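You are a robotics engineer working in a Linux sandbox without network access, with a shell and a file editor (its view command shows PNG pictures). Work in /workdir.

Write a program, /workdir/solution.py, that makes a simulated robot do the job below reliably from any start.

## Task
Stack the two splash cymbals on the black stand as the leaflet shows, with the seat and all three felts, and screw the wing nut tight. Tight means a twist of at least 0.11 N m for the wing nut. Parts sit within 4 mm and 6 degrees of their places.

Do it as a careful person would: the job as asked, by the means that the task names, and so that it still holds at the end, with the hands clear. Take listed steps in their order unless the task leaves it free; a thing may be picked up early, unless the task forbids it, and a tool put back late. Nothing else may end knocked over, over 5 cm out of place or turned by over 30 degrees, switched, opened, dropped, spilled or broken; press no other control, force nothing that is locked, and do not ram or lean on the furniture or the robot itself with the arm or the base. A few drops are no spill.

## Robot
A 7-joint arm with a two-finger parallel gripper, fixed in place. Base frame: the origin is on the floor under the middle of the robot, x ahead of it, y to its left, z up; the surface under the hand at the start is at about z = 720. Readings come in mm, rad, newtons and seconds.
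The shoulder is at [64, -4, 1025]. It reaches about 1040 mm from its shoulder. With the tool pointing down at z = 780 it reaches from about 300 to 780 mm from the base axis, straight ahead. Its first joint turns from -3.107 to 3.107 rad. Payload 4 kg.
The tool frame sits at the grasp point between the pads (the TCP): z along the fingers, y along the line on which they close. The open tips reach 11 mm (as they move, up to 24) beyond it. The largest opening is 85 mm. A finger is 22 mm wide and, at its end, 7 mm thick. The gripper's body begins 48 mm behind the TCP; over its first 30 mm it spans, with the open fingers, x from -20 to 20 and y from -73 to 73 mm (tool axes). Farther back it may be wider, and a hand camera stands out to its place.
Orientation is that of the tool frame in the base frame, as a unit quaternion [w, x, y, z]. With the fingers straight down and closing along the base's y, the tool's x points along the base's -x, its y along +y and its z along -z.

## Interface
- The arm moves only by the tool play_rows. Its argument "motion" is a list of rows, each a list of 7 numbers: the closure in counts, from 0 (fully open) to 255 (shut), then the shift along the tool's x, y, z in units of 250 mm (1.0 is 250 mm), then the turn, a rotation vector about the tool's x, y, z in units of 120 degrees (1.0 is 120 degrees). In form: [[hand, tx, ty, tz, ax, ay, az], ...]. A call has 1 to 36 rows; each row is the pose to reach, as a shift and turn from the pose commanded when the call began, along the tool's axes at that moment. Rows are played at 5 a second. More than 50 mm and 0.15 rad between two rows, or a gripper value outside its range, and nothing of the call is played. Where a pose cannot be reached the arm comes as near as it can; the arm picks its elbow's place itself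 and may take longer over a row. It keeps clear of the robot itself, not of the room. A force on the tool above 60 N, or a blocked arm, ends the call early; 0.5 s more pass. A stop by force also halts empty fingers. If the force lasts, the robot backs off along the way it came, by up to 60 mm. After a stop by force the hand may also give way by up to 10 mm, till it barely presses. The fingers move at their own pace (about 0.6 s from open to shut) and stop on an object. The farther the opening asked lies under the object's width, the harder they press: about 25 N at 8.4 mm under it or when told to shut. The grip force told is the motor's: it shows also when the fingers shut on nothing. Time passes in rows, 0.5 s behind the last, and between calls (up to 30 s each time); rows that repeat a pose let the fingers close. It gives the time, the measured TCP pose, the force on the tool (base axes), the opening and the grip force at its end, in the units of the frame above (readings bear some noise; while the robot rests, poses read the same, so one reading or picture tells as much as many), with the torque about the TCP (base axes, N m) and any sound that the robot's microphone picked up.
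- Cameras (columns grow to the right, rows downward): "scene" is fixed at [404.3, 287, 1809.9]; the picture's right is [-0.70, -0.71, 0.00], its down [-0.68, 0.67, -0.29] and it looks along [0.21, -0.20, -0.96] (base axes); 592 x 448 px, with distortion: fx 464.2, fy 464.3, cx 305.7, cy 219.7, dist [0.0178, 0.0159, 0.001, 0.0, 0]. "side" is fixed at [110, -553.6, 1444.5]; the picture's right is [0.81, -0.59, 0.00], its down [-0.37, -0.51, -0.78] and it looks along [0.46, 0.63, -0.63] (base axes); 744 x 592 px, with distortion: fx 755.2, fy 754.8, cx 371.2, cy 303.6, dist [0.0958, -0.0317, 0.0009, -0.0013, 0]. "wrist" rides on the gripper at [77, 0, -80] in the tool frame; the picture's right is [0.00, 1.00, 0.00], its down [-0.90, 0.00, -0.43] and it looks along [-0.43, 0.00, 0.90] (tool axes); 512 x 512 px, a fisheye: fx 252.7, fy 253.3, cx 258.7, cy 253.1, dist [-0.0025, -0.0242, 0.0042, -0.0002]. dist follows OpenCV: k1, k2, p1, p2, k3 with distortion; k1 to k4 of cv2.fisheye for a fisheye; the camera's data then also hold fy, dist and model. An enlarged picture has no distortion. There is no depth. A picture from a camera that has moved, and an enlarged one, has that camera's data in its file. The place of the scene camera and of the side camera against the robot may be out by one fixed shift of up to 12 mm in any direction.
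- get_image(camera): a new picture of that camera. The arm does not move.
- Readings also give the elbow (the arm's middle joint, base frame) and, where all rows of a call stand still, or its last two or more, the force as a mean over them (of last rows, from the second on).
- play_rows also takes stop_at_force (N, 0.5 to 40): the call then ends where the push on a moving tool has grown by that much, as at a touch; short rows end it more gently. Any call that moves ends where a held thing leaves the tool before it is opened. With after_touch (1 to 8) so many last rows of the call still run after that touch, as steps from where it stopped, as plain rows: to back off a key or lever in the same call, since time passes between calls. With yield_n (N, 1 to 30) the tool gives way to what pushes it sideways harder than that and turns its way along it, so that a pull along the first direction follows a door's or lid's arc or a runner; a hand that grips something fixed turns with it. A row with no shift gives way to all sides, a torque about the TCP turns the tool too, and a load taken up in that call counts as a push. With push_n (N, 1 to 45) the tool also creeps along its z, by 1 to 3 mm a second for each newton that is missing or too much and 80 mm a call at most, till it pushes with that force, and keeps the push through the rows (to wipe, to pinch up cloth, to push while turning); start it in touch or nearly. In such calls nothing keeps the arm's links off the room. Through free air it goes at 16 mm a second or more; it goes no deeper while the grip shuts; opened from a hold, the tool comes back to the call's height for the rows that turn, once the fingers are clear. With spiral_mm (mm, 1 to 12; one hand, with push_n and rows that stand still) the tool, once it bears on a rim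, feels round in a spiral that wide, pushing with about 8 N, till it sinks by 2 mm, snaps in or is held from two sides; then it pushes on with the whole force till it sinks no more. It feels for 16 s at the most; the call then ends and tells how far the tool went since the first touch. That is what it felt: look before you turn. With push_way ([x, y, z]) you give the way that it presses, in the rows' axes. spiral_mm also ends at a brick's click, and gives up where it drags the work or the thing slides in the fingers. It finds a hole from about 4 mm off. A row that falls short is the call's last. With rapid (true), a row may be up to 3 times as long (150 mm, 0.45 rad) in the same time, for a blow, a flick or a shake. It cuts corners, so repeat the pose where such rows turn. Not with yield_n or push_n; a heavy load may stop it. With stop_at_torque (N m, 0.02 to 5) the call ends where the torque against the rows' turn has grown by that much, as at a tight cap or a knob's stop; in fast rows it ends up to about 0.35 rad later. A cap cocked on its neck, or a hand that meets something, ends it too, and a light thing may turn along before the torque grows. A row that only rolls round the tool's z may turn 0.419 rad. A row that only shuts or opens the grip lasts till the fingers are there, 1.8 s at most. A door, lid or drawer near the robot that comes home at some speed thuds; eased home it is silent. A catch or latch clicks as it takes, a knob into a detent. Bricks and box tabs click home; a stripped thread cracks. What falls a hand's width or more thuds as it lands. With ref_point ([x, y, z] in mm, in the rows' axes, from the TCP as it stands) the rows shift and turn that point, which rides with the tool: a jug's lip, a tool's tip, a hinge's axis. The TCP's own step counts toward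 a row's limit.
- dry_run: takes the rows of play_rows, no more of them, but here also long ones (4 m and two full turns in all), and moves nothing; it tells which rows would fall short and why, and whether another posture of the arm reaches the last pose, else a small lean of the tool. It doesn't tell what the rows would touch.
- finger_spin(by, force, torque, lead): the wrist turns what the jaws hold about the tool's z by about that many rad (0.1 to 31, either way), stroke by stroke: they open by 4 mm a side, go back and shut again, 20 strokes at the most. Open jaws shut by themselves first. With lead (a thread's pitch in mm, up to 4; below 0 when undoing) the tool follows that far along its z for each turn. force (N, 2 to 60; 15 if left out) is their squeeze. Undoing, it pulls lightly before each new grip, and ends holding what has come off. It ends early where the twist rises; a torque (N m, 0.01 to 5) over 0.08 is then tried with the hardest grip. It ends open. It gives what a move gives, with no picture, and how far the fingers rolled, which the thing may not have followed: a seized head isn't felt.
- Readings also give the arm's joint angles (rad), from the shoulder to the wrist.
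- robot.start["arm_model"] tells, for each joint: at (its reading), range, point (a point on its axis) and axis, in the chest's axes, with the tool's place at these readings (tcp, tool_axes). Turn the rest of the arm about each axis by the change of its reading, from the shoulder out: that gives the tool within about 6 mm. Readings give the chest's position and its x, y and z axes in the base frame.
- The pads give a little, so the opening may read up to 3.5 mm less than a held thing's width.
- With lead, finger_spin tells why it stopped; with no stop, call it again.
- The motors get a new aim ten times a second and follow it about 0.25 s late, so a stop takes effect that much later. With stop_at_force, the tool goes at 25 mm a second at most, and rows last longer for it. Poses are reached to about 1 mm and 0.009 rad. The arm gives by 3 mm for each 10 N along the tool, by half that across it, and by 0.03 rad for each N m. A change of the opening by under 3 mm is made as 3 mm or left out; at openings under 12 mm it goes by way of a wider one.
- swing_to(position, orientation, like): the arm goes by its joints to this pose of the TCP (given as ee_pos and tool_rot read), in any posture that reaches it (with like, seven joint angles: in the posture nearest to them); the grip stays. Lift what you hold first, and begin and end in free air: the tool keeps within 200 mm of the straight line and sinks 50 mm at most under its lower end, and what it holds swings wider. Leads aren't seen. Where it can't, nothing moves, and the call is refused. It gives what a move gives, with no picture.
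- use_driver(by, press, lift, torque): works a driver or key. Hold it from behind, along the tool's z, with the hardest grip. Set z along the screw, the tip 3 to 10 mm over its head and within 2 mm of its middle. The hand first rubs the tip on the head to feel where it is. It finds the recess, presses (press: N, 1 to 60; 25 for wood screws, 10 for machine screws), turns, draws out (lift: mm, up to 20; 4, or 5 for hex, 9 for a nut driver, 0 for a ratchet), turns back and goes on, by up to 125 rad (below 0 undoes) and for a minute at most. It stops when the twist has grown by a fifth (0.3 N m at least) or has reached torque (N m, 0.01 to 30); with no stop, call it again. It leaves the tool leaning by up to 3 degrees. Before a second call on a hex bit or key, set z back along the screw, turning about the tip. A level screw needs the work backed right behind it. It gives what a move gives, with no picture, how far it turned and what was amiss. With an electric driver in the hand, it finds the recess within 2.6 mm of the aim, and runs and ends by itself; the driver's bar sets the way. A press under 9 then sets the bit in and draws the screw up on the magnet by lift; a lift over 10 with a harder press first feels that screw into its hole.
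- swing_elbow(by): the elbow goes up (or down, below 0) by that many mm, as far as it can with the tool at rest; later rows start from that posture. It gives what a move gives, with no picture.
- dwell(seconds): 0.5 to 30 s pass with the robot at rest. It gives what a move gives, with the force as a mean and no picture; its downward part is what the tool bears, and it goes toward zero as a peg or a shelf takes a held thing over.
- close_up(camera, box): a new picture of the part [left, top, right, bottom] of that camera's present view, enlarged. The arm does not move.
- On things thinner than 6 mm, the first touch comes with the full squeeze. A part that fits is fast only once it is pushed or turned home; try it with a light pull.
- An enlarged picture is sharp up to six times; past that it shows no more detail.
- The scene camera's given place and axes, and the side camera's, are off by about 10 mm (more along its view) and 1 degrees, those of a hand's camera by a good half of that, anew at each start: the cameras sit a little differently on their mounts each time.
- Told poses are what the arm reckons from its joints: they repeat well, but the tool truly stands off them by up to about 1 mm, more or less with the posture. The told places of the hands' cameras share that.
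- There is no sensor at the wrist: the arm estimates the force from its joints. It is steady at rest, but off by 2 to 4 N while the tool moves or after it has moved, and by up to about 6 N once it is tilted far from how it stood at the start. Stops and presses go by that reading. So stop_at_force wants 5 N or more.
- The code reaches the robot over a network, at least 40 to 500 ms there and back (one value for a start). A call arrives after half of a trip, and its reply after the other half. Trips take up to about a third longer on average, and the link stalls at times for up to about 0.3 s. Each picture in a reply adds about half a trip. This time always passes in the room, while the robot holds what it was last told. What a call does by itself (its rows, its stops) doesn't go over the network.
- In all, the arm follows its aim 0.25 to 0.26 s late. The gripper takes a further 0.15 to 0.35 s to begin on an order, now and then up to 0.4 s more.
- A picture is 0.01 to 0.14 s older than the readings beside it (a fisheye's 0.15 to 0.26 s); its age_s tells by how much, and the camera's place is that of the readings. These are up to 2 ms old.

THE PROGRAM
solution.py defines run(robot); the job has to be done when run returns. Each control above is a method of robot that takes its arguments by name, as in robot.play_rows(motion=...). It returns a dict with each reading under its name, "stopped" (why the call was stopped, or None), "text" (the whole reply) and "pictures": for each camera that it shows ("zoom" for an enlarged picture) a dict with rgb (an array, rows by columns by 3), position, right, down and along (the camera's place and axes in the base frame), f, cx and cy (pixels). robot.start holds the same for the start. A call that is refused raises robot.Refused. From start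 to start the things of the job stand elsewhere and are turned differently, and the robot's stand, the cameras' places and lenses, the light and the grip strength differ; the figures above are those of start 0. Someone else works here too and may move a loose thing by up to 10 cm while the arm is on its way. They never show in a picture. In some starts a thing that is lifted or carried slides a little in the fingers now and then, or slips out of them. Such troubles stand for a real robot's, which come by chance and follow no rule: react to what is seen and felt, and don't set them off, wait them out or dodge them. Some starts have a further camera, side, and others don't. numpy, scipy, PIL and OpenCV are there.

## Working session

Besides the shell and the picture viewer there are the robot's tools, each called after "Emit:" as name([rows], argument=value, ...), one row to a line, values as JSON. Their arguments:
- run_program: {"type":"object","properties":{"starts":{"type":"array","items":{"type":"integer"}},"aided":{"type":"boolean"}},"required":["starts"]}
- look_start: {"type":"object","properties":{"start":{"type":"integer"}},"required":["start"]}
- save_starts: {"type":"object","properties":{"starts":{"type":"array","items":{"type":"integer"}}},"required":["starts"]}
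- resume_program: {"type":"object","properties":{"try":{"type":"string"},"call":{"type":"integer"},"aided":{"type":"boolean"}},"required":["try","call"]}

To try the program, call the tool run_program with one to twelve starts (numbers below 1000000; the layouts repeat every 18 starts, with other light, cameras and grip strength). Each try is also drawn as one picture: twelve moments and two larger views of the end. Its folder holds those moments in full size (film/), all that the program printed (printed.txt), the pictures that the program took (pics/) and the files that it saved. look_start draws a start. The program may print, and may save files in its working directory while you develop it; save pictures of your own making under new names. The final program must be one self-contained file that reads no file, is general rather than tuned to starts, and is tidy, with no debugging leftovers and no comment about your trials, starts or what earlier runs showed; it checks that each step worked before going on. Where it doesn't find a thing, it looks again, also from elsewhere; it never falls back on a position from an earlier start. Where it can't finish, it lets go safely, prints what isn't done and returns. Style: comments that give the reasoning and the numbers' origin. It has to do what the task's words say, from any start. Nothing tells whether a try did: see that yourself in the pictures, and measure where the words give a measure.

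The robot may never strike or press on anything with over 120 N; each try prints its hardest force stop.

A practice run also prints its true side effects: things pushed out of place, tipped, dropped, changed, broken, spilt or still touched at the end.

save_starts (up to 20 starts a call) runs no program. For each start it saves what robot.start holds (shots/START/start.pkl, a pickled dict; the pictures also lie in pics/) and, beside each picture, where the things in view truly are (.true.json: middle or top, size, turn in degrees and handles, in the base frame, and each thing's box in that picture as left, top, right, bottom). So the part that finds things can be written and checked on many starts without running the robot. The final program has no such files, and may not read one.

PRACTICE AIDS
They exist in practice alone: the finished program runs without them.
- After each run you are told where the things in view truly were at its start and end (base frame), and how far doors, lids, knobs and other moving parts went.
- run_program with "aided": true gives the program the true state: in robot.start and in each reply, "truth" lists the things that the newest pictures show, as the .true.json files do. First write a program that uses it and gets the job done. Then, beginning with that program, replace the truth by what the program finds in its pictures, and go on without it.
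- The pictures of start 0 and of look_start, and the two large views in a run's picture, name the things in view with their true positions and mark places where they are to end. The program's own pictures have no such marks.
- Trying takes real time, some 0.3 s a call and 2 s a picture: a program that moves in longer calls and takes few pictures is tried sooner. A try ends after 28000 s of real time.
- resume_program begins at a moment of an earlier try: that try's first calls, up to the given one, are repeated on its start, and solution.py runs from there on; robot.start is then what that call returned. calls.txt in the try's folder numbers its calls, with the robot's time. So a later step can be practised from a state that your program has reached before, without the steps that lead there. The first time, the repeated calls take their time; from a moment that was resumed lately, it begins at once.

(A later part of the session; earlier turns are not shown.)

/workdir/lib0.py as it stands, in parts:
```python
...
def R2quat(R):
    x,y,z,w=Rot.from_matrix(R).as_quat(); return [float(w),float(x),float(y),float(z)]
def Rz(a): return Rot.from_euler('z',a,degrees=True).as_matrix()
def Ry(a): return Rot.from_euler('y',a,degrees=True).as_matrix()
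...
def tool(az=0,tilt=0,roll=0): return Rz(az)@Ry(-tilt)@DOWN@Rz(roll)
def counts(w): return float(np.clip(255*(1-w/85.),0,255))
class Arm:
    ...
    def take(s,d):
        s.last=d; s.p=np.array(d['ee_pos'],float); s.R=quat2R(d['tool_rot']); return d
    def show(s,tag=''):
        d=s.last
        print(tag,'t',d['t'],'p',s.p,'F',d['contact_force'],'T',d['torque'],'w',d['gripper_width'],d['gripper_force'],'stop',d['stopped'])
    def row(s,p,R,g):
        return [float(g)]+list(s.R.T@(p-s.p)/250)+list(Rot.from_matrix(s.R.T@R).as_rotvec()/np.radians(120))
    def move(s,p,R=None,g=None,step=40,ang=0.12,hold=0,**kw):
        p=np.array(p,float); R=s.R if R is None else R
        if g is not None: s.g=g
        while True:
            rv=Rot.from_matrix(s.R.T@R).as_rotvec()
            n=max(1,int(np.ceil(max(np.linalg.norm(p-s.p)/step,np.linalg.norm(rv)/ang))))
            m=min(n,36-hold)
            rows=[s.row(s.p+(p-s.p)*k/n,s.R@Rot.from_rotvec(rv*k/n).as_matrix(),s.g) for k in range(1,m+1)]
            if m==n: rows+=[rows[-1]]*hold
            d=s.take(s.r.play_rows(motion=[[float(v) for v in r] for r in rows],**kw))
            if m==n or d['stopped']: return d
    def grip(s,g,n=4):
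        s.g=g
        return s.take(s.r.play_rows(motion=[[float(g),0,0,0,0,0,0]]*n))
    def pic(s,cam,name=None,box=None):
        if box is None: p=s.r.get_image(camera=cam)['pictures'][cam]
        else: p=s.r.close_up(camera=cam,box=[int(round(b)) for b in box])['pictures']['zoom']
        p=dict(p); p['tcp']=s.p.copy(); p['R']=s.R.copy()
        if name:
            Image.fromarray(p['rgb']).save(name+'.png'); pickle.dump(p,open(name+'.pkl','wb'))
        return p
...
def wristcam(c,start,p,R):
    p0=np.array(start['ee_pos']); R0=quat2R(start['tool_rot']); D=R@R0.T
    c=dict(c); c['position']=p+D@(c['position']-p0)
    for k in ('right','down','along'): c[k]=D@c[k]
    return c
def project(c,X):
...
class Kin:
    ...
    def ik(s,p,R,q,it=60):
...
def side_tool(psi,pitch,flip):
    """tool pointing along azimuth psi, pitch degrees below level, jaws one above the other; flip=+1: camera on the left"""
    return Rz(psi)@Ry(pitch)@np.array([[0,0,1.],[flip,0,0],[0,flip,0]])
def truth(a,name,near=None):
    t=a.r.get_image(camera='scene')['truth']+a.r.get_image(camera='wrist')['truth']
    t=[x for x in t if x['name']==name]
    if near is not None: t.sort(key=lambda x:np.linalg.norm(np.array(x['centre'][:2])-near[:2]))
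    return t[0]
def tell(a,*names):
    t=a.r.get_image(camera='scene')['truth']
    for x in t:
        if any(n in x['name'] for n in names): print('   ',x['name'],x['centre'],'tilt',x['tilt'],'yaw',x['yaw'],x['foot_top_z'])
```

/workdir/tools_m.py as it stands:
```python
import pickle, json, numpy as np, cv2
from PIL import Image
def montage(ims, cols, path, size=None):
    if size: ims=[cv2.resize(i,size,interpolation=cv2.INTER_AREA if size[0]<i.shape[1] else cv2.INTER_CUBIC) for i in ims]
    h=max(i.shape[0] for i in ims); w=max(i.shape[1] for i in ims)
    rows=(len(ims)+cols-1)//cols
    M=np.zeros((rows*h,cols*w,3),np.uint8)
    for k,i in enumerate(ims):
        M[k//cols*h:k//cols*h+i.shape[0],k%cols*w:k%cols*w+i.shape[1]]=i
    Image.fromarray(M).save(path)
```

Emit:
run_program(starts=[0], aided=true)

```text
start 0: the program ran to its end; ended at 71 s after 43 calls; force stops 0; side effects: stack large is still touched; picture: runs/006_start0/film.png
truly, at the start (base frame, mm): cymbal stand middle [690.0, 80.0, 795.0], turned -91.0 degrees; cymbal seat middle [670.0, 208.0, 743.0], turned -92.0 degrees; cymbal felt middle [495.0, -203.0, 726.0], turned 57.0 degrees; large splash cymbal middle [677.0, 344.0, 780.0], turned -65.0 degrees; cymbal felt middle [743.0, -56.0, 726.0], turned 140.0 degrees; small splash cymbal middle [714.0, -256.0, 781.0], turned -92.0 degrees; cymbal felt middle [561.0, -40.0, 726.0], turned -74.0 degrees; wing nut middle [633.0, -94.0, 732.0], turned -151.0 degrees
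truly, at the end (base frame, mm): cymbal stand middle [690.0, 80.0, 796.0], turned -91.0 degrees; cymbal seat middle [690.0, 80.0, 828.0], turned -92.0 degrees; cymbal felt middle [495.0, -203.0, 726.0], turned 57.0 degrees; large splash cymbal middle [689.0, 80.0, 898.0], turned -91.0 degrees; cymbal felt middle [743.0, -56.0, 726.0], turned 140.0 degrees; small splash cymbal middle [714.0, -256.0, 781.0], turned -92.0 degrees; cymbal felt middle [689.0, 80.0, 820.0], turned -75.0 degrees; wing nut middle [633.0, -94.0, 732.0], turned -151.0 degrees; cymbal rest middle [677.0, 344.0, 760.0], turned -65.0 degrees; leaflet middle [978.0, 298.0, 853.0], turned -95.0 degrees; cymbal rest middle [714.0, -256.0, 760.0], turned -92.0 degrees
grip t 8.3 p [670.1 207.4 766.7] F [1.4, -0.8, -0.8] T [-0.09, 0.31, -0.23] w 12.3 25.0 stop None
in t 15.3 p [690.3  80.  851.5] F [0.0, 0.2, 4.8] T [-0.28, 0.27, 0.01] w 12.3 24.7 stop None
felt grip t 28.3 p [561.1 -40.3 744.4] F [0.3, 0.1, 0.2] T [-0.14, -0.08, -0.14] w 32.0 5.3 stop None
felt in t 37.8 p [689.7  80.2 837.2] F [0.9, 0.0, 1.0] T [-0.24, 0.08, -0.15] w 32.0 5.3 stop stopped in row 15: the force on the tool changed by as much as was asked; the commanded pose now lies on the row's line, as far along as the tool got
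    cymbal stand [690.0, 80.0, 796.0] tilt 0 yaw -91.0 [720.0, 871.0]
    cymbal felt [495.0, -203.0, 726.0] tilt 0 yaw 57.0 [720.0, 733.0]
    cymbal felt [743.0, -56.0, 726.0] tilt 0 yaw 140.0 [720.0, 733.0]
    cymbal felt [689.0, 80.0, 820.0] tilt 0 yaw -75.0 [813.0, 826.0]
open 61.6799079295065 [572.01 344.   793.04]
[ 1.26  0.91  0.18  2.09 -1.18 -1.3   1.65]
hi t 52.8 p [526.8 344.  946.2] F [-1.8, 0.7, 2.5] T [-0.53, 0.25, -0.34] w 49.7 0.1 stop None
pre t 54.3 p [527.5 344.4 797.1] F [-2.5, -0.5, 4.1] T [-0.41, 0.59, 0.03] w 61.6 0.0 stop None
[1.258, 1.312, 0.157, 1.927, -1.192, -1.384, 1.429]
at t 57.1 p [572.4 342.9 793. ] F [-3.0, 0.3, 3.3] T [-0.75, 0.42, -0.36] w 61.6 0.0 stop None
shut t 62.1 p [571.7 344.7 792.6] F [-3.2, 0.0, 3.1] T [-0.66, 0.29, -0.2] w 1.6 18.5 stop None
    large splash cymbal [676.0, 344.0, 783.0] tilt 12 yaw -66.0 [744.0, 822.0]
    small splash cymbal [714.0, -256.0, 781.0] tilt 0 yaw -92.0 [771.0, 791.0]
    cymbal rest [677.0, 344.0, 760.0] tilt 0 yaw -65.0 [720.0, 800.0]
lift t 64.6 p [572.2 343.5 823.3] F [-2.1, -0.8, 0.4] T [-0.19, 0.54, 0.01] w 2.0 18.8 stop None
    large splash cymbal [677.0, 343.0, 811.0] tilt 14 yaw -66.0 [768.0, 854.0]
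    small splash cymbal [714.0, -256.0, 781.0] tilt 0 yaw -92.0 [771.0, 791.0]
    cymbal rest [677.0, 344.0, 760.0] tilt 0 yaw -65.0 [720.0, 800.0]
    large splash cymbal [676.0, 344.0, 911.0] tilt 13 yaw -66.0 [869.0, 953.0]
    small splash cymbal [714.0, -256.0, 781.0] tilt 0 yaw -92.0 [771.0, 791.0]
over t 69.5 p [594.5 125.  909.9] F [-1.5, 0.0, 2.4] T [-0.03, 1.02, 0.1] w 2.0 18.9 stop None
[0.993, 1.025, 0.284, 2.124, -1.274, -1.253, 1.508]
    large splash cymbal [689.0, 80.0, 898.0] tilt 13 yaw -91.0 [856.0, 940.0]
    small splash cymbal [714.0, -256.0, 781.0] tilt 0 yaw -92.0 [771.0, 791.0]
```

```bash
cd /workdir; cat >> tools_m.py <<'E'
def show(run,names,cols=4,size=(440,440),out='tmp/a.png'):
    def L(n):
        i=np.array(Image.open(f'runs/{run}/{n}.png'))[...,:3]; h,w=i.shape[:2]; m=min(h,w)
        return i[(h-m)//2:(h-m)//2+m,(w-m)//2:(w-m)//2+m]
    montage([L(n) for n in names],cols,out,size)
E
tail -5 runs/006_start0/calls.txt | cut -c1-200; python3 -c "
from tools_m import *
show('006_start0',['L_pre','L_at','L_shut','L_over','L_sc','L_sd'],3,(512,512))
"
```

```text
39 69.5 s play_rows
40 69.6 s get_image
41 69.8 s get_image
42 70.2 s close_up
43 70.6 s close_up
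```

View /workdir/tmp/a.png

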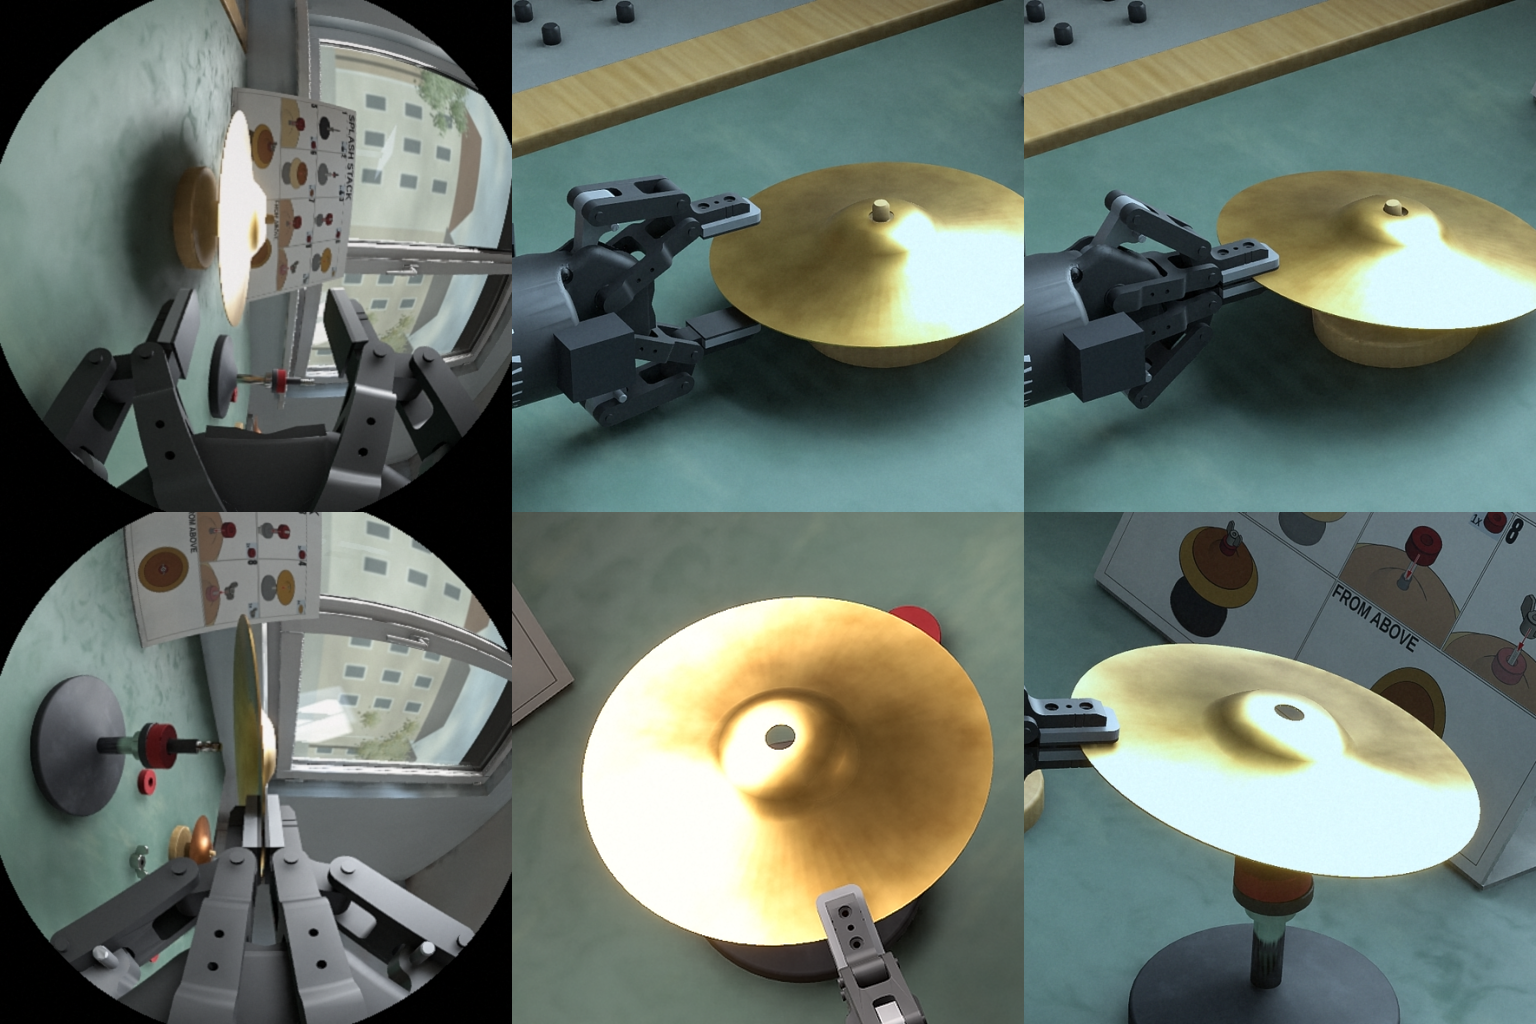

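```bash
cd /workdir; cat > exp.py <<'E'
def run(robot):
    st=pickle.load(open('/workdir/shots/0/start.pkl','rb'))
    print(robot.start.keys())
    a=Arm(robot); a.g=255
    robot.start.setdefault('pictures',{})
    def rel(d,n=1,**k):
        d=np.array(d,float)
        rows=[[a.g]+list(a.R.T@d*(i+1)/n/250)+[0,0,0] for i in range(n)]
        return a.take(robot.play_rows(motion=[[float(v) for v in r] for r in rows],**k))
    def zs(n):
        u,v=project(st['pictures']['side'],[690,80,850]); a.pic('side',n,[u-80,v-64,u+80,v+64])
    p0=a.p.copy(); tot=np.zeros(3)
    for d in ([0,0,0],[.5,0,0],[.5,0,0],[-.5,0,0],[-.5,0,0],[0,.5,0],[0,.5,0],[0,-.5,0],[0,-.5,0],[0,0,-5],[0,0,0],[0,0,5]):
        rel(d); tot+=d; print(tot,a.p-p0, a.last['contact_force'])
    rel([0,7,0]); rel([0,0,-34],8); a.show('above')
    for i in range(6):
        rel([0,0,-2]); a.show('press'); 
    tell(a,'large','stand'); zs('tip'); a.pic('wrist','w_tip')
    rel([0,-4.5,0],5); a.show('slid'); tell(a,'large','stand'); zs('slid')
    rel([0,0,-8],2); a.show('above sleeve')
    for i in range(5):
        rel([0,0,-2]); a.show('press')
    tell(a,'large','stand'); zs('sleeve'); a.pic('wrist','w_sleeve')
    a.grip(counts(14),4); a.show('open'); tell(a,'large','stand'); zs('open')
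    rel(-35*a.R[:,2],7); a.show('back'); tell(a,'large','stand'); zs('back')
E
cat lib0.py exp.py > solution.py
```

```text
(no output)
```

Emit:
resume_program(try="006_start0", call=41, aided=true)

```text
start 0: the program ran to its end; ended at 103 s after 41 calls; force stops 0; side effects: none; picture: runs/007_start0/film.png
truly, at the start (base frame, mm): cymbal stand middle [690.0, 80.0, 795.0], turned -91.0 degrees; cymbal seat middle [670.0, 208.0, 743.0], turned -92.0 degrees; cymbal felt middle [495.0, -203.0, 726.0], turned 57.0 degrees; large splash cymbal middle [677.0, 344.0, 780.0], turned -65.0 degrees; cymbal felt middle [743.0, -56.0, 726.0], turned 140.0 degrees; small splash cymbal middle [714.0, -256.0, 781.0], turned -92.0 degrees; cymbal felt middle [561.0, -40.0, 726.0], turned -74.0 degrees; wing nut middle [633.0, -94.0, 732.0], turned -151.0 degrees
truly, at the end (base frame, mm): cymbal stand middle [690.0, 80.0, 795.0], turned -91.0 degrees; cymbal seat middle [690.0, 81.0, 828.0], turned -91.0 degrees; cymbal felt middle [495.0, -203.0, 726.0], turned 57.0 degrees; large splash cymbal middle [690.0, 82.0, 816.0], turned -91.0 degrees; cymbal felt middle [743.0, -56.0, 726.0], turned 140.0 degrees; small splash cymbal middle [714.0, -256.0, 781.0], turned -92.0 degrees; cymbal felt middle [689.0, 81.0, 819.0], turned -76.0 degrees; wing nut middle [633.0, -94.0, 732.0], turned -151.0 degrees; cymbal rest middle [677.0, 344.0, 760.0], turned -65.0 degrees; leaflet middle [978.0, 298.0, 853.0], turned -95.0 degrees; cymbal rest middle [714.0, -256.0, 760.0], turned -92.0 degrees
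 1.3]
[0. 0. 0.] [-0.7  1.   0. ] [-1.1, -1.1, 1.3]
[ 0.  0. -5.] [-0.7  1.  -4.6] [-2.2, -1.5, 2.1]
[ 0.  0. -5.] [-0.5  0.8 -5. ] [-2.2, -1.2, 2.2]
[0. 0. 0.] [-0.5  0.9  0.3] [-2.5, -1.1, 1.3]
above t 83.2 p [595.  131.7 876.5] F [-1.6, -0.3, 3.1] T [0.03, 0.95, 0.29] w 2.0 19.0 stop None
press t 84.1 p [595.1 131.8 874.1] F [-2.1, -1.2, 3.1] T [0.06, 0.8, 0.51] w 2.0 19.0 stop None
press t 84.9 p [595.2 131.7 872.9] F [-1.2, -0.5, 4.3] T [-0.05, 0.85, 0.41] w 1.6 19.4 stop None
press t 85.8 p [595.2 131.4 871.1] F [-1.0, -0.8, 4.4] T [-0.24, 0.56, 0.34] w 1.6 19.4 stop None
press t 86.6 p [595.3 131.8 869.6] F [0.5, -2.7, 5.3] T [-0.29, 0.54, 0.33] w 1.6 18.9 stop None
press t 87.5 p [595.2 131.7 867.9] F [-1.6, -2.0, 6.6] T [-0.55, 0.34, 0.26] w 2.0 19.6 stop None
press t 88.3 p [595.3 131.7 866.2] F [-0.9, -2.7, 7.3] T [-0.47, 0.32, 0.33] w 2.0 19.6 stop None
    cymbal stand [690.0, 80.0, 795.0] tilt 0 yaw -91.0 [720.0, 871.0]
    large splash cymbal [690.0, 87.0, 862.0] tilt 9 yaw -91.0 [830.0, 893.0]
slid t 91.0 p [594.6 127.8 863.8] F [-1.4, -0.3, 1.2] T [0.02, 0.91, 0.09] w 2.0 19.0 stop None
    cymbal stand [690.0, 80.0, 795.0] tilt 0 yaw -91.0 [720.0, 871.0]
    large splash cymbal [689.0, 82.0, 852.0] tilt 13 yaw -91.0 [809.0, 894.0]
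above sleeve t 92.8 p [594.7 126.9 856.4] F [-2.2, -0.7, 2.8] T [0.04, 0.99, 0.19] w 2.0 19.4 stop None
press t 93.6 p [594.8 127.  853.7] F [-2.1, -0.5, 1.5] T [-0.08, 0.84, 0.3] w 2.0 19.6 stop None
press t 94.5 p [594.6 127.  852. ] F [-1.5, -0.9, 2.4] T [0.03, 1.11, 0.26] w 2.0 19.4 stop None
press t 95.3 p [594.5 127.2 850. ] F [-2.4, -0.3, 2.1] T [-0.11, 0.92, 0.16] w 2.0 18.7 stop None
press t 96.2 p [594.6 127.2 848. ] F [-1.4, -0.4, 1.6] T [-0.08, 1.01, 0.15] w 2.0 19.1 stop None
press t 97.0 p [594.8 127.2 846.1] F [-1.4, -0.8, 1.4] T [-0.19, 0.91, 0.12] w 2.0 18.9 stop None
    cymbal stand [690.0, 80.0, 795.0] tilt 0 yaw -91.0 [720.0, 871.0]
    large splash cymbal [689.0, 82.0, 834.0] tilt 13 yaw -91.0 [792.0, 876.0]
open t 100.0 p [594.8 127.3 846.1] F [-1.7, -1.0, 3.3] T [-0.29, 0.66, 0.02] w 14.0 0.8 stop None
    cymbal stand [690.0, 80.0, 795.0] tilt 0 yaw -91.0 [720.0, 871.0]
    large splash cymbal [689.0, 82.0, 821.0] tilt 18 yaw -92.0 [769.0, 873.0]
back t 102.7 p [563.4 142.6 849. ] F [-2.4, -0.6, 4.2] T [-0.25, 0.84, 0.12] w 14.0 0.0 stop None
    cymbal stand [690.0, 80.0, 795.0] tilt 0 yaw -91.0 [720.0, 871.0]
    large splash cymbal [690.0, 82.0, 816.0] tilt 0 yaw -91.0 [804.0, 827.0]
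```

```bash
cd /workdir; head -11 runs/007_start0/printed.txt | cut -c1-300; python3 -c "
from tools_m import *
show('007_start0',['tip','w_tip','sleeve','w_sleeve','open','back'],3,(440,440))
"
```

```text
dict_keys(['stopped', 'text', 't', 'ee_pos', 'tool_rot', 'contact_force', 'torque', 'gripper_width', 'gripper_force', 'joint angles', 'elbow', 'chest position', 'chest axes', 'taken', 'truth', 'pictures', 'arm_model'])
[0. 0. 0.] [-0.1  0.2  0. ] [-1.6, -0.4, 2.4]
[0.5 0.  0. ] [0.  0.3 0. ] [-1.5, -0.4, 2.4]
[1. 0. 0.] [0.7 1.1 0.4] [-2.3, -1.8, 1.6]
[0.5 0.  0. ] [-0.2  0.   0.1] [-2.0, -1.2, 1.3]
[0. 0. 0.] [-0.1  0.2 -0.1] [-1.9, -1.1, 1.3]
[0.  0.5 0. ] [-1.   1.1  0.3] [-1.9, -2.1, 0.7]
[0. 1. 0.] [0.1 1.7 0.6] [-1.9, -1.6, 1.0]
[0.  0.5 0. ] [-0.7  1.   0.1] [-1.1, -1.2, 1.3]
[0. 0. 0.] [-0.7  1.   0. ] [-1.1, -1.1, 1.3]
[ 0.  0. -5.] [-0.7  1.  -4.6] [-2.2, -1.5, 2.1]
```

View /workdir/tmp/a.png

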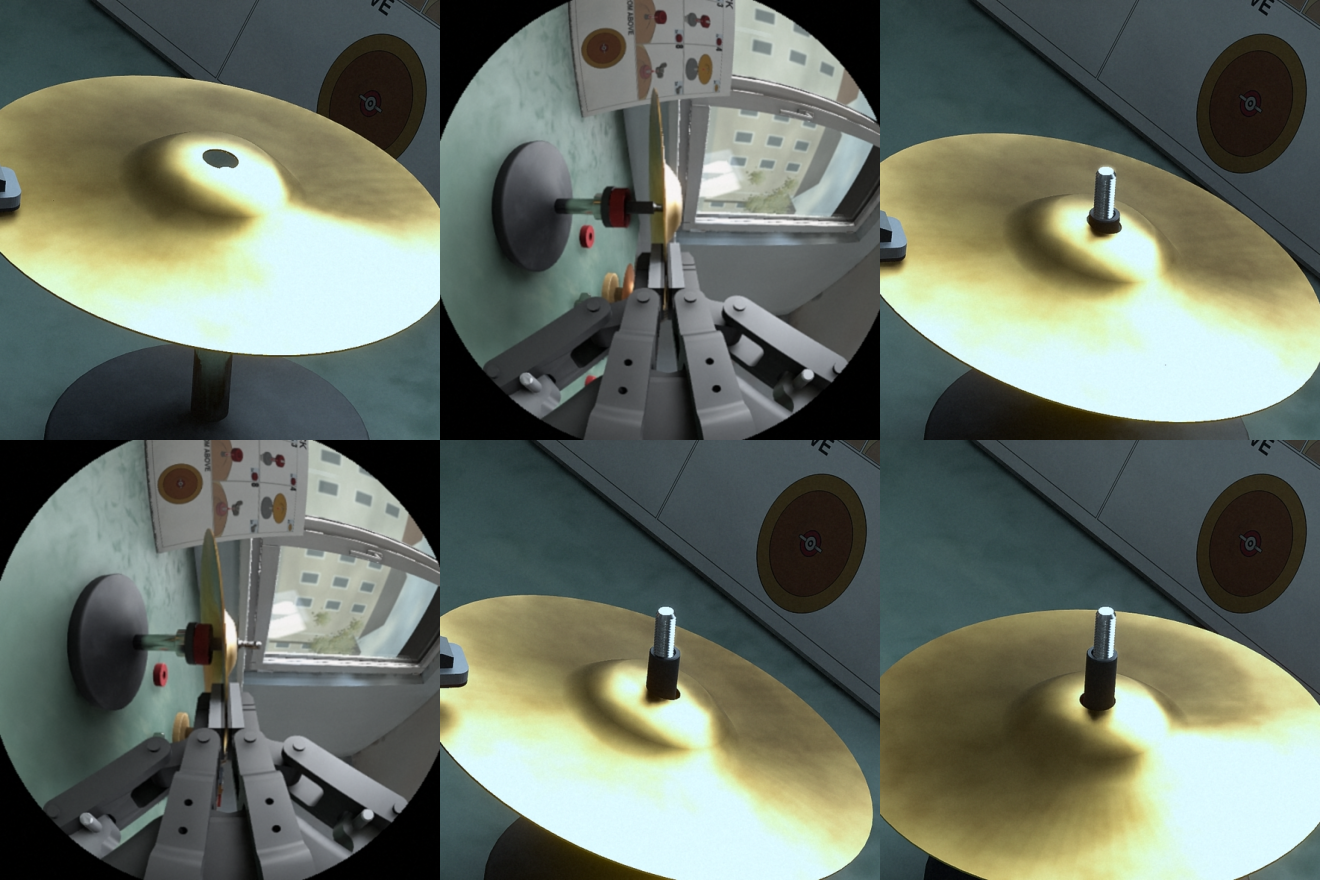

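```bash
cd /workdir; python3 - <<'E'
s=open('lib0.py').read()
s=s.replace("""            if m==n or d['stopped']: return d
""","""            if not d['stopped']:
                pc=p0+(p-p0)*m/n; Rc=R0@Rot.from_rotvec(rv*m/n).as_matrix()
                if np.linalg.norm(pc-s.p)<3 and Rot.from_matrix(Rc.T@s.R).magnitude()<0.03:
                    s.p=pc+0.3*(s.p-pc); s.R=Rc@Rot.from_rotvec(0.3*Rot.from_matrix(Rc.T@s.R).as_rotvec()).as_matrix()
            if m==n or d['stopped']: return d
""").replace("            m=min(n,36-hold)\n","            m=min(n,36-hold); p0,R0=s.p,s.R\n").replace("'p',s.p,","'p',d['ee_pos'],")
s=s.replace("""        return s.take(s.r.play_rows(motion=[[float(g),0,0,0,0,0,0]]*n))""","""        s.last=s.r.play_rows(motion=[[float(g),0,0,0,0,0,0]]*n); return s.last""")
open('lib0.py','w').write(s)
E
tail -1 runs/007_start0/calls.txt
cat > exp1.py <<'E'
S=np.array([690.3,80.])
st=pickle.load(open('/workdir/shots/0/start.pkl','rb'))
def zs(a,n,X=[690,80,850],h=64):
    u,v=project(st['pictures']['side'],X); a.pic('side',n,[u-h*1.25,v-h,u+h*1.25,v+h])
def zw(a,n,X,h):
    u,v=project(wristcam(st['pictures']['wrist'],st,a.p,a.R),X); a.pic('wrist',n,[max(0,u-h),max(0,v-h),min(512,u+h),min(512,v+h)])
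def go(a,xy,z,R=tool(0),**k): return a.move([xy[0],xy[1],z],R,**k)
def down(a,k,p):
    q=k.ik(np.array(p,float),tool(0),[np.arctan2(p[1],p[0]-60),0.5,0,1.4,0,1.3,1.57+np.arctan2(p[1],p[0]-60)])
    a.take(a.r.swing_to(position=list(p),orientation=R2quat(tool(0)),like=q.tolist())); a.show('down'); print(a.last['joint angles'])
def felt(a,f,z,tag):
    go(a,f,930,g=counts(60)); go(a,f,780); go(a,f,760)
    f=np.array(truth(a,'cymbal felt',np.array(f))['centre'][:2]); go(a,a.p,780); go(a,f,780)
    go(a,f,745,step=10); a.grip(counts(27),5); a.show('felt grip'); zw(a,tag+'hand',a.p-[0,0,15],75)
    go(a,f,920); go(a,S,905,step=20); zw(a,tag+'over',a.p-[0,0,25],75); go(a,S,z,step=5,stop_at_force=6); a.show('felt in')
    a.grip(counts(50),5); go(a,a.p,930); tell(a,'felt','stand'); zw(a,tag+'done',[690,80,850],60)
def pinch_pose(r,drop,alpha,psi,flip,inset=21):
    R=side_tool(psi,alpha-7.3,flip); u=Rz(psi)@[1,0,0]
    Rc=Rz(psi)@Ry(alpha)
    rim=Rc@np.array([-r,0,-drop])
    tcp=rim-(24-inset)*R[:,2]
    return R,tcp,Rc
def cymbal(a,k,C,r,drop,alpha,psi,flip,psi2,zend,tag):
    R,off,Rc=pinch_pose(r,drop,alpha,psi,flip); u=Rz(psi)@[1,0,0]
    hole=np.array([C[0],C[1],790.])+16*u+Rc@[-16,0,0]
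    p=hole+off
    w=2*(p[2]-(790-drop)+6); print('open',w,p)
    pre=p-45*R[:,2]; hi=pre+[0,0,150]
    wr=hi-310*R[:,2]
    q=k.ik(hi,R,[np.arctan2(wr[1],wr[0]-60),0.6,0,2.2,0,-1,flip*1.5]); print(q)
    a.take(a.r.swing_to(position=hi.tolist(),orientation=R2quat(R),like=q.tolist())); a.show('hi')
    a.move(pre,R,g=counts(w)); a.show('pre'); print(a.last['joint angles'])
    a.move(p,R,step=8,stop_at_force=8); a.show('at')
    g0=a.g
    a.g=255; a.take(a.r.play_rows(motion=[a.row(p,R,g) for g in list(np.linspace(g0,255,8))+[255]*3])); a.show('shut'); tell(a,'splash','rest')
    a.move(p+[0,0,30],R,step=6); a.show('lift'); tell(a,'splash','rest')
    a.move(p+[0,0,140],R,step=20); a.pic('wrist',tag+'_held',[156,50,356,350])
    R2,off2,_=pinch_pose(r,drop,alpha,psi2,flip)
    T=np.array([S[0],S[1],920.])+off2
    a.move(T,R2,step=25); a.show('over'); print(a.last['joint angles']); tell(a,'splash')
    a.move(T-[0,0,40],R2,step=8); a.pic('wrist',tag+'_over',[156,100,356,300])
    a.move(T+[0,0,zend-920],R2,step=4,stop_at_force=6); a.show('on');tell(a,'splash'); zs(a,tag+'on')
    a.grip(counts(12),4); a.show('open'); tell(a,'splash'); zs(a,tag+'open')
    a.move(a.p-40*R2[:,2],R2,step=5); a.show('back'); tell(a,'splash','stand'); zs(a,tag+'back')
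    a.move(a.p+[0,0,130],R2)
E
cat > exp.py <<'E'
def run(robot):
    a=Arm(robot); k=Kin(st); a.g=counts(14)
    a.move(a.p+[0,0,130]); down(a,k,[600,0,960])
    felt(a,[743,-56],846,'f2')
    go(a,[560,-150],1000)
    cymbal(a,k,[714,-256],76,18.8,15,0,1,25,847,'s')
    down(a,k,[560,-100,960])
    felt(a,[495,-203],860,'f3')
    n=[633,-94]; R=tool(29)
    go(a,n,930,R,g=counts(45)); go(a,n,765,R); tell(a,'nut')
    go(a,n,746,R,step=8); a.grip(255,5); a.show('nut'); zw(a,'nuthand',a.p-[0,0,15],75)
    go(a,n,920,R); go(a,S,915); a.show('over'); print(a.last['text']); zw(a,'nutover',a.p-[0,0,25],75); tell(a,'nut')
E
cat lib0.py exp1.py exp.py > solution.py
```

```text
82 103.1 s close_up
```

Emit:
resume_program(try="007_start0", call=82, aided=true)

```text
start 0: the program ran to its end; ended at 217 s after 73 calls; force stops 0; side effects: stack nut is still touched; picture: runs/008_start0/film.png
truly, at the start (base frame, mm): cymbal stand middle [690.0, 80.0, 795.0], turned -91.0 degrees; cymbal seat middle [670.0, 208.0, 743.0], turned -92.0 degrees; cymbal felt middle [495.0, -203.0, 726.0], turned 57.0 degrees; large splash cymbal middle [677.0, 344.0, 780.0], turned -65.0 degrees; cymbal felt middle [743.0, -56.0, 726.0], turned 140.0 degrees; small splash cymbal middle [714.0, -256.0, 781.0], turned -92.0 degrees; cymbal felt middle [561.0, -40.0, 726.0], turned -74.0 degrees; wing nut middle [633.0, -94.0, 732.0], turned -151.0 degrees
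truly, at the end (base frame, mm): cymbal stand middle [690.0, 80.0, 795.0], turned -91.0 degrees; cymbal seat middle [690.0, 80.0, 828.0], turned -92.0 degrees; cymbal felt middle [690.0, 80.0, 848.0], turned 56.0 degrees; large splash cymbal middle [690.0, 81.0, 816.0], turned -92.0 degrees; cymbal felt middle [691.0, 81.0, 834.0], turned 135.0 degrees; small splash cymbal middle [690.0, 80.0, 832.0], turned -65.0 degrees; cymbal felt middle [689.0, 81.0, 819.0], turned -77.0 degrees; wing nut middle [690.0, 80.0, 901.0], turned 180.0 degrees; cymbal rest middle [677.0, 344.0, 760.0], turned -65.0 degrees; leaflet middle [978.0, 298.0, 853.0], turned -95.0 degrees; cymbal rest middle [714.0, -256.0, 760.0], turned -92.0 degrees
0, 81.0, 816.0] tilt 0 yaw -92.0 [804.0, 827.0]
    small splash cymbal [690.0, 79.0, 909.0] tilt 16 yaw -66.0 [878.0, 941.0]
on t 165.9 p [616.5, 45.9, 850.4] F [-1.6, 0.1, 5.6] T [-0.67, 0.12, -0.43] w 2.0 19.2 stop None
    large splash cymbal [690.0, 81.0, 816.0] tilt 0 yaw -92.0 [804.0, 828.0]
    small splash cymbal [690.0, 80.0, 841.0] tilt 13 yaw -66.0 [813.0, 870.0]
open t 168.4 p [616.1, 45.8, 849.0] F [-1.5, 1.1, 2.2] T [-0.79, 0.25, -0.5] w 12.0 0.0 stop None
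    large splash cymbal [690.0, 82.0, 816.0] tilt 0 yaw -92.0 [804.0, 827.0]
    small splash cymbal [690.0, 80.0, 841.0] tilt 16 yaw -67.0 [808.0, 873.0]
back t 171.8 p [580.2, 29.2, 853.8] F [-0.7, 1.1, 2.2] T [-0.54, 0.1, -0.5] w 12.0 0.1 stop None
    cymbal stand [690.0, 80.0, 795.0] tilt 0 yaw -91.0 [720.0, 871.0]
    large splash cymbal [690.0, 82.0, 816.0] tilt 0 yaw -92.0 [804.0, 827.0]
    small splash cymbal [690.0, 80.0, 841.0] tilt 16 yaw -67.0 [808.0, 873.0]
down t 182.3 p [560.4, -99.7, 960.0] F [0.6, -1.8, 0.2] T [-0.05, -0.06, -0.28] w 12.0 0.1 stop None
[-0.6, 0.649, -0.71, 1.386, 0.428, 1.26, 3.0]
felt grip t 192.1 p [494.6, -202.8, 745.3] F [-0.1, -1.6, 1.2] T [0.1, -0.15, -0.03] w 30.8 9.5 stop None
felt in t 201.2 p [689.9, 79.4, 877.3] F [-0.5, -1.5, 1.7] T [-0.14, -0.02, -0.09] w 30.8 9.0 stop stopped in row 8: the force on the tool changed by as much as was asked; the commanded pose now lies on the row's line, as far along as the tool got
    cymbal stand [690.0, 80.0, 795.0] tilt 0 yaw -91.0 [720.0, 871.0]
    cymbal felt [690.0, 80.0, 848.0] tilt 0 yaw 56.0 [842.0, 855.0]
    cymbal felt [691.0, 81.0, 834.0] tilt 0 yaw 135.0 [827.0, 840.0]
    cymbal felt [689.0, 81.0, 819.0] tilt 0 yaw -77.0 [813.0, 826.0]
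    wing nut [633.0, -94.0, 732.0] tilt 0 yaw -151.0 [720.0, 745.0]
nut t 212.7 p [633.1, -94.4, 746.1] F [0.6, 0.1, 0.8] T [-0.2, 0.06, -0.17] w 22.0 24.6 stop None
over t 216.7 p [690.4, 79.9, 915.1] F [-0.4, -0.7, -1.1] T [0.04, -0.2, -0.12] w 22.0 25.0 stop None
t: 216.7
ee_pos: [690.4, 79.9, 915.1]
tool_rot: [0.0, 0.001, 1.0, 0.002]
contact_force: [-0.4, -0.7, -1.1]
torque: [0.04, -0.2, -0.12]
gripper_width: 22.0
gripper_force: 25.0
joint angles: [-0.237, 1.288, -1.627, 0.857, 1.388, 1.794, 2.491]
elbow: [448.1, -106.0, 1148.1]
joints allow a turn about the tool's z of: [5.76, -0.524]
chest position: [0.2, -0.1, 1024.8]
chest axes: [[1.0, 0.0002, 0.0], [-0.0002, 1.0, 0.0], [0.0, 0.0, 1.0]]
    wing nut [690.0, 80.0, 901.0] tilt 0 yaw 180.0 [888.0, 914.0]
```

```bash
cd /workdir; head -26 runs/008_start0/printed.txt | cut -c1-170 | grep -v felt.*726; tail -1 runs/008_start0/calls.txt; python3 -c "
from tools_m import *
show('008_start0',['f2hand','f2over','f2done','s_held','s_over','son','sopen','sback','f3over','f3done','nuthand','nutover'],4,(400,400))
"
```

```text
down t 113.3 p [599.7, -0.2, 959.6] F [-1.0, 0.8, 0.1] T [-0.24, -0.09, -0.21] w 14.0 0.1 stop None
[-0.211, 0.648, -0.38, 1.271, 0.232, 1.267, 2.971]
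felt grip t 123.5 p [743.4, -55.8, 746.1] F [-0.6, -0.2, 3.5] T [-0.18, 0.0, -0.16] w 30.8 8.2 stop None
felt in t 130.5 p [690.3, 79.9, 876.4] F [0.7, 0.3, 0.6] T [-0.07, 0.08, -0.17] w 30.8 8.0 stop stopped in row 8: the force on the tool changed by as much as was asked; t
    cymbal stand [690.0, 80.0, 795.0] tilt 0 yaw -91.0 [720.0, 871.0]
    cymbal felt [690.0, 80.0, 834.0] tilt 0 yaw 135.0 [827.0, 840.0]
    cymbal felt [689.0, 81.0, 819.0] tilt 0 yaw -77.0 [813.0, 826.0]
open 61.707810342904395 [ 633.3  -256.    796.05]
[-0.91  0.84 -0.07  2.22  0.88 -1.34  1.54]
hi t 145.1 p [589.0, -256.6, 951.4] F [-2.3, 1.1, 3.6] T [-0.43, 0.61, -0.5] w 50.4 0.1 stop None
pre t 146.6 p [588.3, -255.5, 802.4] F [-2.3, 0.2, 4.4] T [-0.51, 0.62, -0.09] w 62.4 0.0 stop None
[-0.892, 1.269, -0.044, 2.079, 0.855, -1.539, 1.756]
at t 149.0 p [632.9, -255.4, 796.7] F [-3.3, 0.1, 4.2] T [-0.68, 0.59, -0.26] w 62.4 0.0 stop None
shut t 153.3 p [632.9, -255.7, 796.4] F [-2.1, 0.0, 4.0] T [-0.44, 0.52, -0.3] w 1.6 19.1 stop None
    large splash cymbal [690.0, 81.0, 816.0] tilt 0 yaw -92.0 [804.0, 827.0]
    small splash cymbal [714.0, -257.0, 785.0] tilt 15 yaw -92.0 [755.0, 816.0]
    cymbal rest [714.0, -256.0, 760.0] tilt 0 yaw -92.0 [720.0, 800.0]
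lift t 155.1 p [633.3, -256.5, 825.9] F [-1.4, 1.1, 2.7] T [-0.48, 0.7, -0.38] w 1.6 19.1 stop None
    large splash cymbal [690.0, 81.0, 816.0] tilt 0 yaw -92.0 [804.0, 827.0]
    small splash cymbal [714.0, -256.0, 814.0] tilt 16 yaw -91.0 [783.0, 845.0]
    cymbal rest [714.0, -256.0, 760.0] tilt 0 yaw -92.0 [720.0, 800.0]
over t 161.0 p [616.2, 45.2, 921.4] F [-1.4, 0.0, 1.8] T [-0.68, 0.31, -0.29] w 1.6 19.1 stop None
[-0.489, 0.965, -0.248, 2.349, 0.73, -1.412, 1.831]
    large splash cymbal [690.0, 81.0, 816.0] tilt 0 yaw -92.0 [804.0, 827.0]
    small splash cymbal [690.0, 79.0, 909.0] tilt 16 yaw -66.0 [878.0, 941.0]
155 217.2 s get_image
```

View /workdir/tmp/a.png

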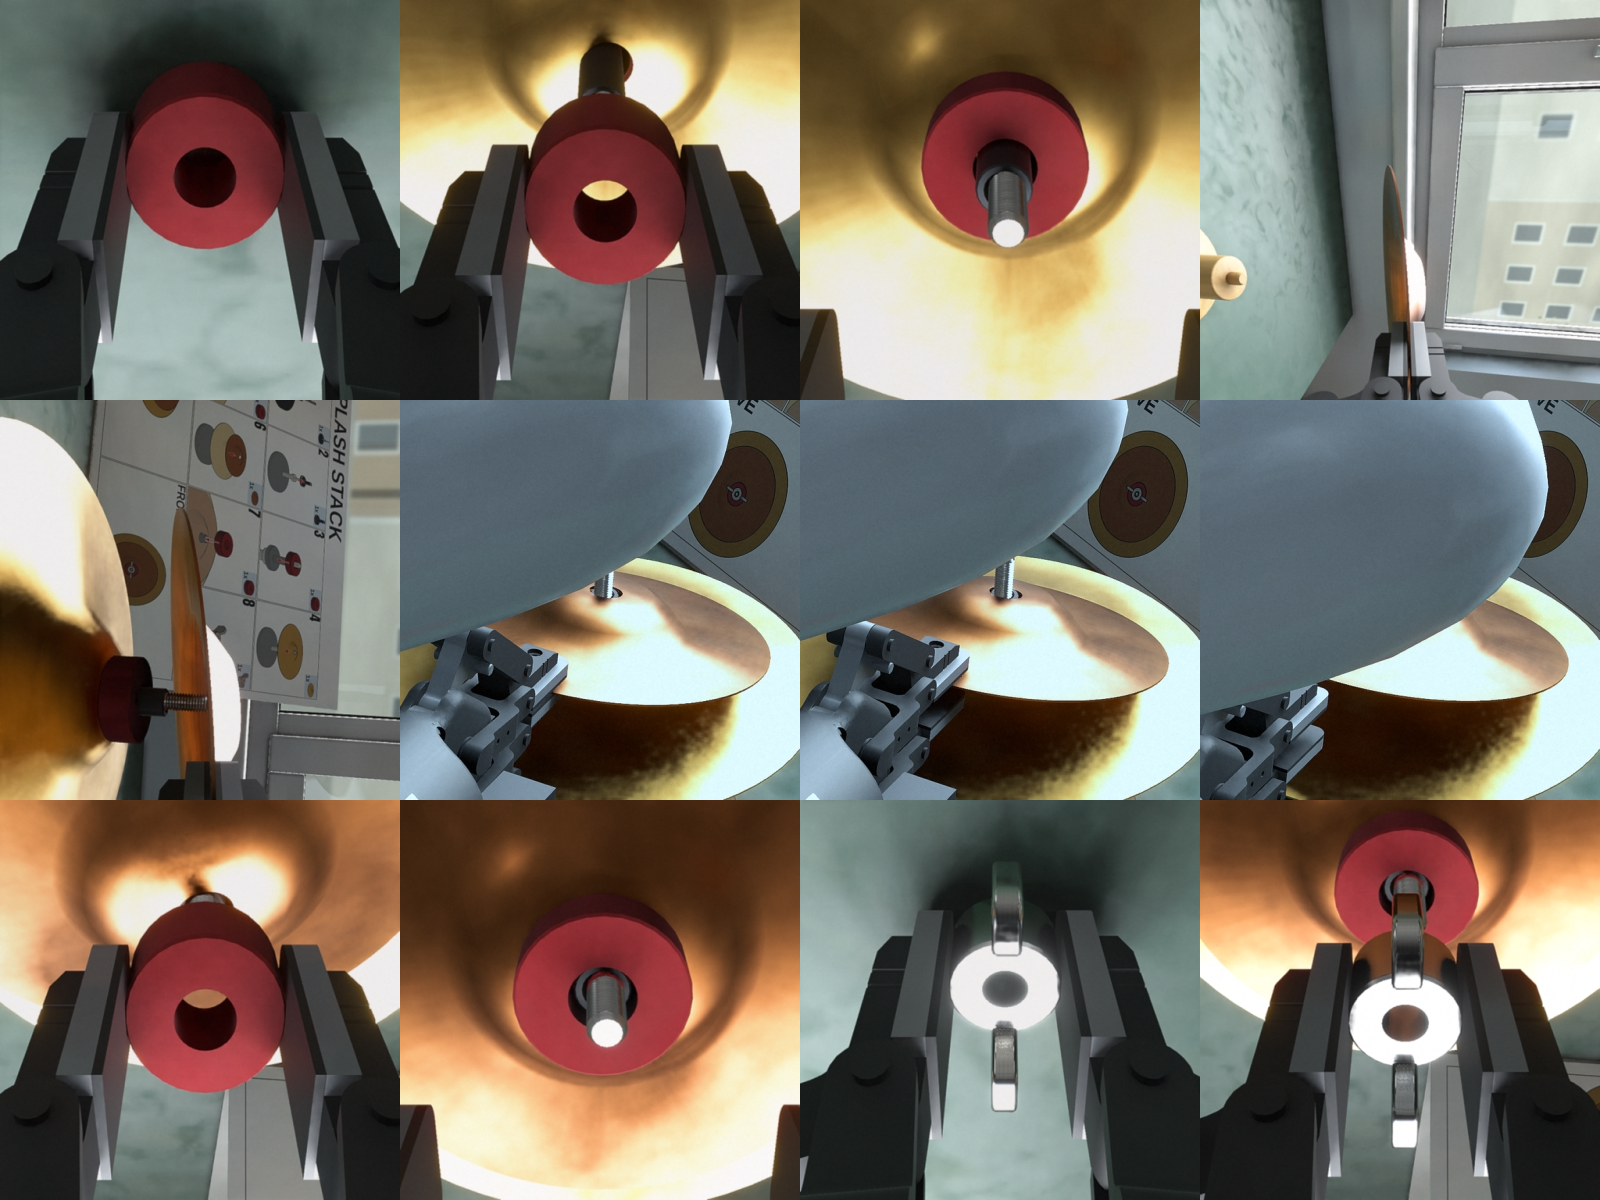

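```bash
cd /workdir; cat > exp.py <<'E'
def roll(a,ang,dz=0,step=0.3,**k):
    n=int(np.ceil(abs(ang)/step))
    rows=[[float(a.g),0,0,dz*(i+1)/n/250,0,0,float(ang*(i+1)/n/np.radians(120))] for i in range(n)]
    return a.take(a.r.play_rows(motion=rows,**k))
def run(robot):
    a=Arm(robot); a.g=255
    go(a,S,901,step=5); go(a,S,890,step=1.5,stop_at_force=5); a.show('touch'); tell(a,'nut'); zs(a,'n0',[690,80,880],45)
    for i in range(2):
        d=roll(a,2.5,push_n=4); a.show('roll'); tell(a,'nut','stand')
    print(d['text'][-500:])
    zs(a,'n1',[690,80,880],45)
    d=a.take(robot.finger_spin(by=10,lead=1.25,torque=0.15)); print(d['text']); tell(a,'nut','stand'); zs(a,'n2',[690,80,880],45)
E
cat lib0.py exp1.py exp.py > solution.py
```

```text
(no output)
```

Emit:
resume_program(try="008_start0", call=155, aided=true)

```text
start 0: the program ran to its end; ended at 296 s after 12 calls; force stops 0; side effects: none; picture: runs/009_start0/film.png
truly, at the start (base frame, mm): cymbal stand middle [690.0, 80.0, 795.0], turned -91.0 degrees; cymbal seat middle [670.0, 208.0, 743.0], turned -92.0 degrees; cymbal felt middle [495.0, -203.0, 726.0], turned 57.0 degrees; large splash cymbal middle [677.0, 344.0, 780.0], turned -65.0 degrees; cymbal felt middle [743.0, -56.0, 726.0], turned 140.0 degrees; small splash cymbal middle [714.0, -256.0, 781.0], turned -92.0 degrees; cymbal felt middle [561.0, -40.0, 726.0], turned -74.0 degrees; wing nut middle [633.0, -94.0, 732.0], turned -151.0 degrees
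truly, at the end (base frame, mm): cymbal stand middle [690.0, 80.0, 795.0], turned -90.0 degrees; cymbal seat middle [690.0, 80.0, 828.0], turned -98.0 degrees; cymbal felt middle [691.0, 80.0, 848.0], turned -142.0 degrees; large splash cymbal middle [690.0, 81.0, 816.0], turned -97.0 degrees; cymbal felt middle [690.0, 79.0, 834.0], turned 140.0 degrees; small splash cymbal middle [691.0, 79.0, 832.0], turned -97.0 degrees; wing nut middle [690.0, 80.0, 872.0], turned 68.0 degrees; cymbal rest middle [677.0, 344.0, 760.0], turned -65.0 degrees; leaflet middle [978.0, 298.0, 853.0], turned -95.0 degrees; cymbal rest middle [714.0, -256.0, 760.0], turned -92.0 degrees
touch t 221.2 p [690.0, 79.7, 891.7] F [0.7, -0.5, 1.7] T [-0.03, -0.02, -0.06] w 22.0 24.8 stop stopped in row 8: the force on the tool changed by as much as was asked; the commanded pose now lies on the row's line, as far along as the tool got
    wing nut [690.0, 80.0, 878.0] tilt 2 yaw 179.0 [865.0, 892.0]
roll t 226.3 p [689.5, 80.3, 887.0] F [-0.6, 0.8, 2.0] T [0.11, 0.12, -0.03] w 22.0 24.9 stop None
    cymbal stand [690.0, 80.0, 795.0] tilt 0 yaw -91.0 [720.0, 871.0]
    wing nut [690.0, 80.0, 875.0] tilt 0 yaw 41.0 [863.0, 888.0]
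roll t 230.9 p [690.0, 80.6, 886.1] F [-3.5, 0.0, 4.0] T [-0.05, 0.0, -0.08] w 21.2 24.0 stop None
    cymbal stand [690.0, 80.0, 795.0] tilt 0 yaw -91.0 [720.0, 871.0]
    wing nut [690.0, 80.0, 874.0] tilt 0 yaw -91.0 [862.0, 887.0]
t: 230.9
ee_pos: [690.0, 80.6, 886.1]
tool_rot: [0.001, -0.6, 0.8, 0.0]
contact_force: [-3.5, 0.0, 4.0]
torque: [-0.05, 0.0, -0.08]
gripper_width: 21.2
gripper_force: 24.0
joint angles: [-0.15, 1.03, -0.78, 0.918, 0.656, 1.398, -2.307]
elbow: [413.1, -61.0, 1245.0]
joints allow a turn about the tool's z of: [0.873, -5.585]
chest position: [-0.0, -0.1, 1024.8]
chest axes: [[1.0, 0.0, 0.0002], [0.0, 1.0, 0.0], [-0.0002, 0.0, 1.0]]
t: 295.1
ee_pos: [689.4, 79.9, 883.6]
tool_rot: [0.0, 0.936, 0.352, -0.005]
contact_force: [-0.3, -0.1, 0.9]
mean force: [-0.35, -0.09, 0.92]
torque: [0.01, -0.06, -0.2]
gripper_width: 53.2
gripper_force: 0.0
joint angles: [-0.061, 0.976, -0.503, 0.913, 0.422, 1.347, 0.379]
elbow: [406.0, -27.1, 1263.1]
chest position: [0.2, -0.1, 1024.8]
chest axes: [[1.0, 0.0, 0.0], [0.0, 1.0, 0.0], [0.0, 0.0, 1.0]]
fingers rolled: 10.001
strokes: 5
    cymbal stand [690.0, 80.0, 795.0] tilt 0 yaw -90.0 [720.0, 871.0]
    wing nut [690.0, 80.0, 872.0] tilt 0 yaw 68.0 [860.0, 885.0]
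```

```bash
cd /workdir; cat > exp.py <<'E'
def run(robot):
    a=Arm(robot); a.g=counts(53)
    for i in range(3):
        d=a.take(robot.finger_spin(by=20,lead=1.25,torque=0.15)); print({k:v for k,v in d.items() if k not in ('text','truth','pictures','chest axes','chest position','elbow')}); print(d['text'].split('chest axes')[1][50:]); tell(a,'nut','stand','splash','felt')
        if d['fingers rolled']<19: break
    zs(a,'n2',[690,80,880],45)
E
cat lib0.py exp1.py exp.py > solution.py
```

```text
(no output)
```

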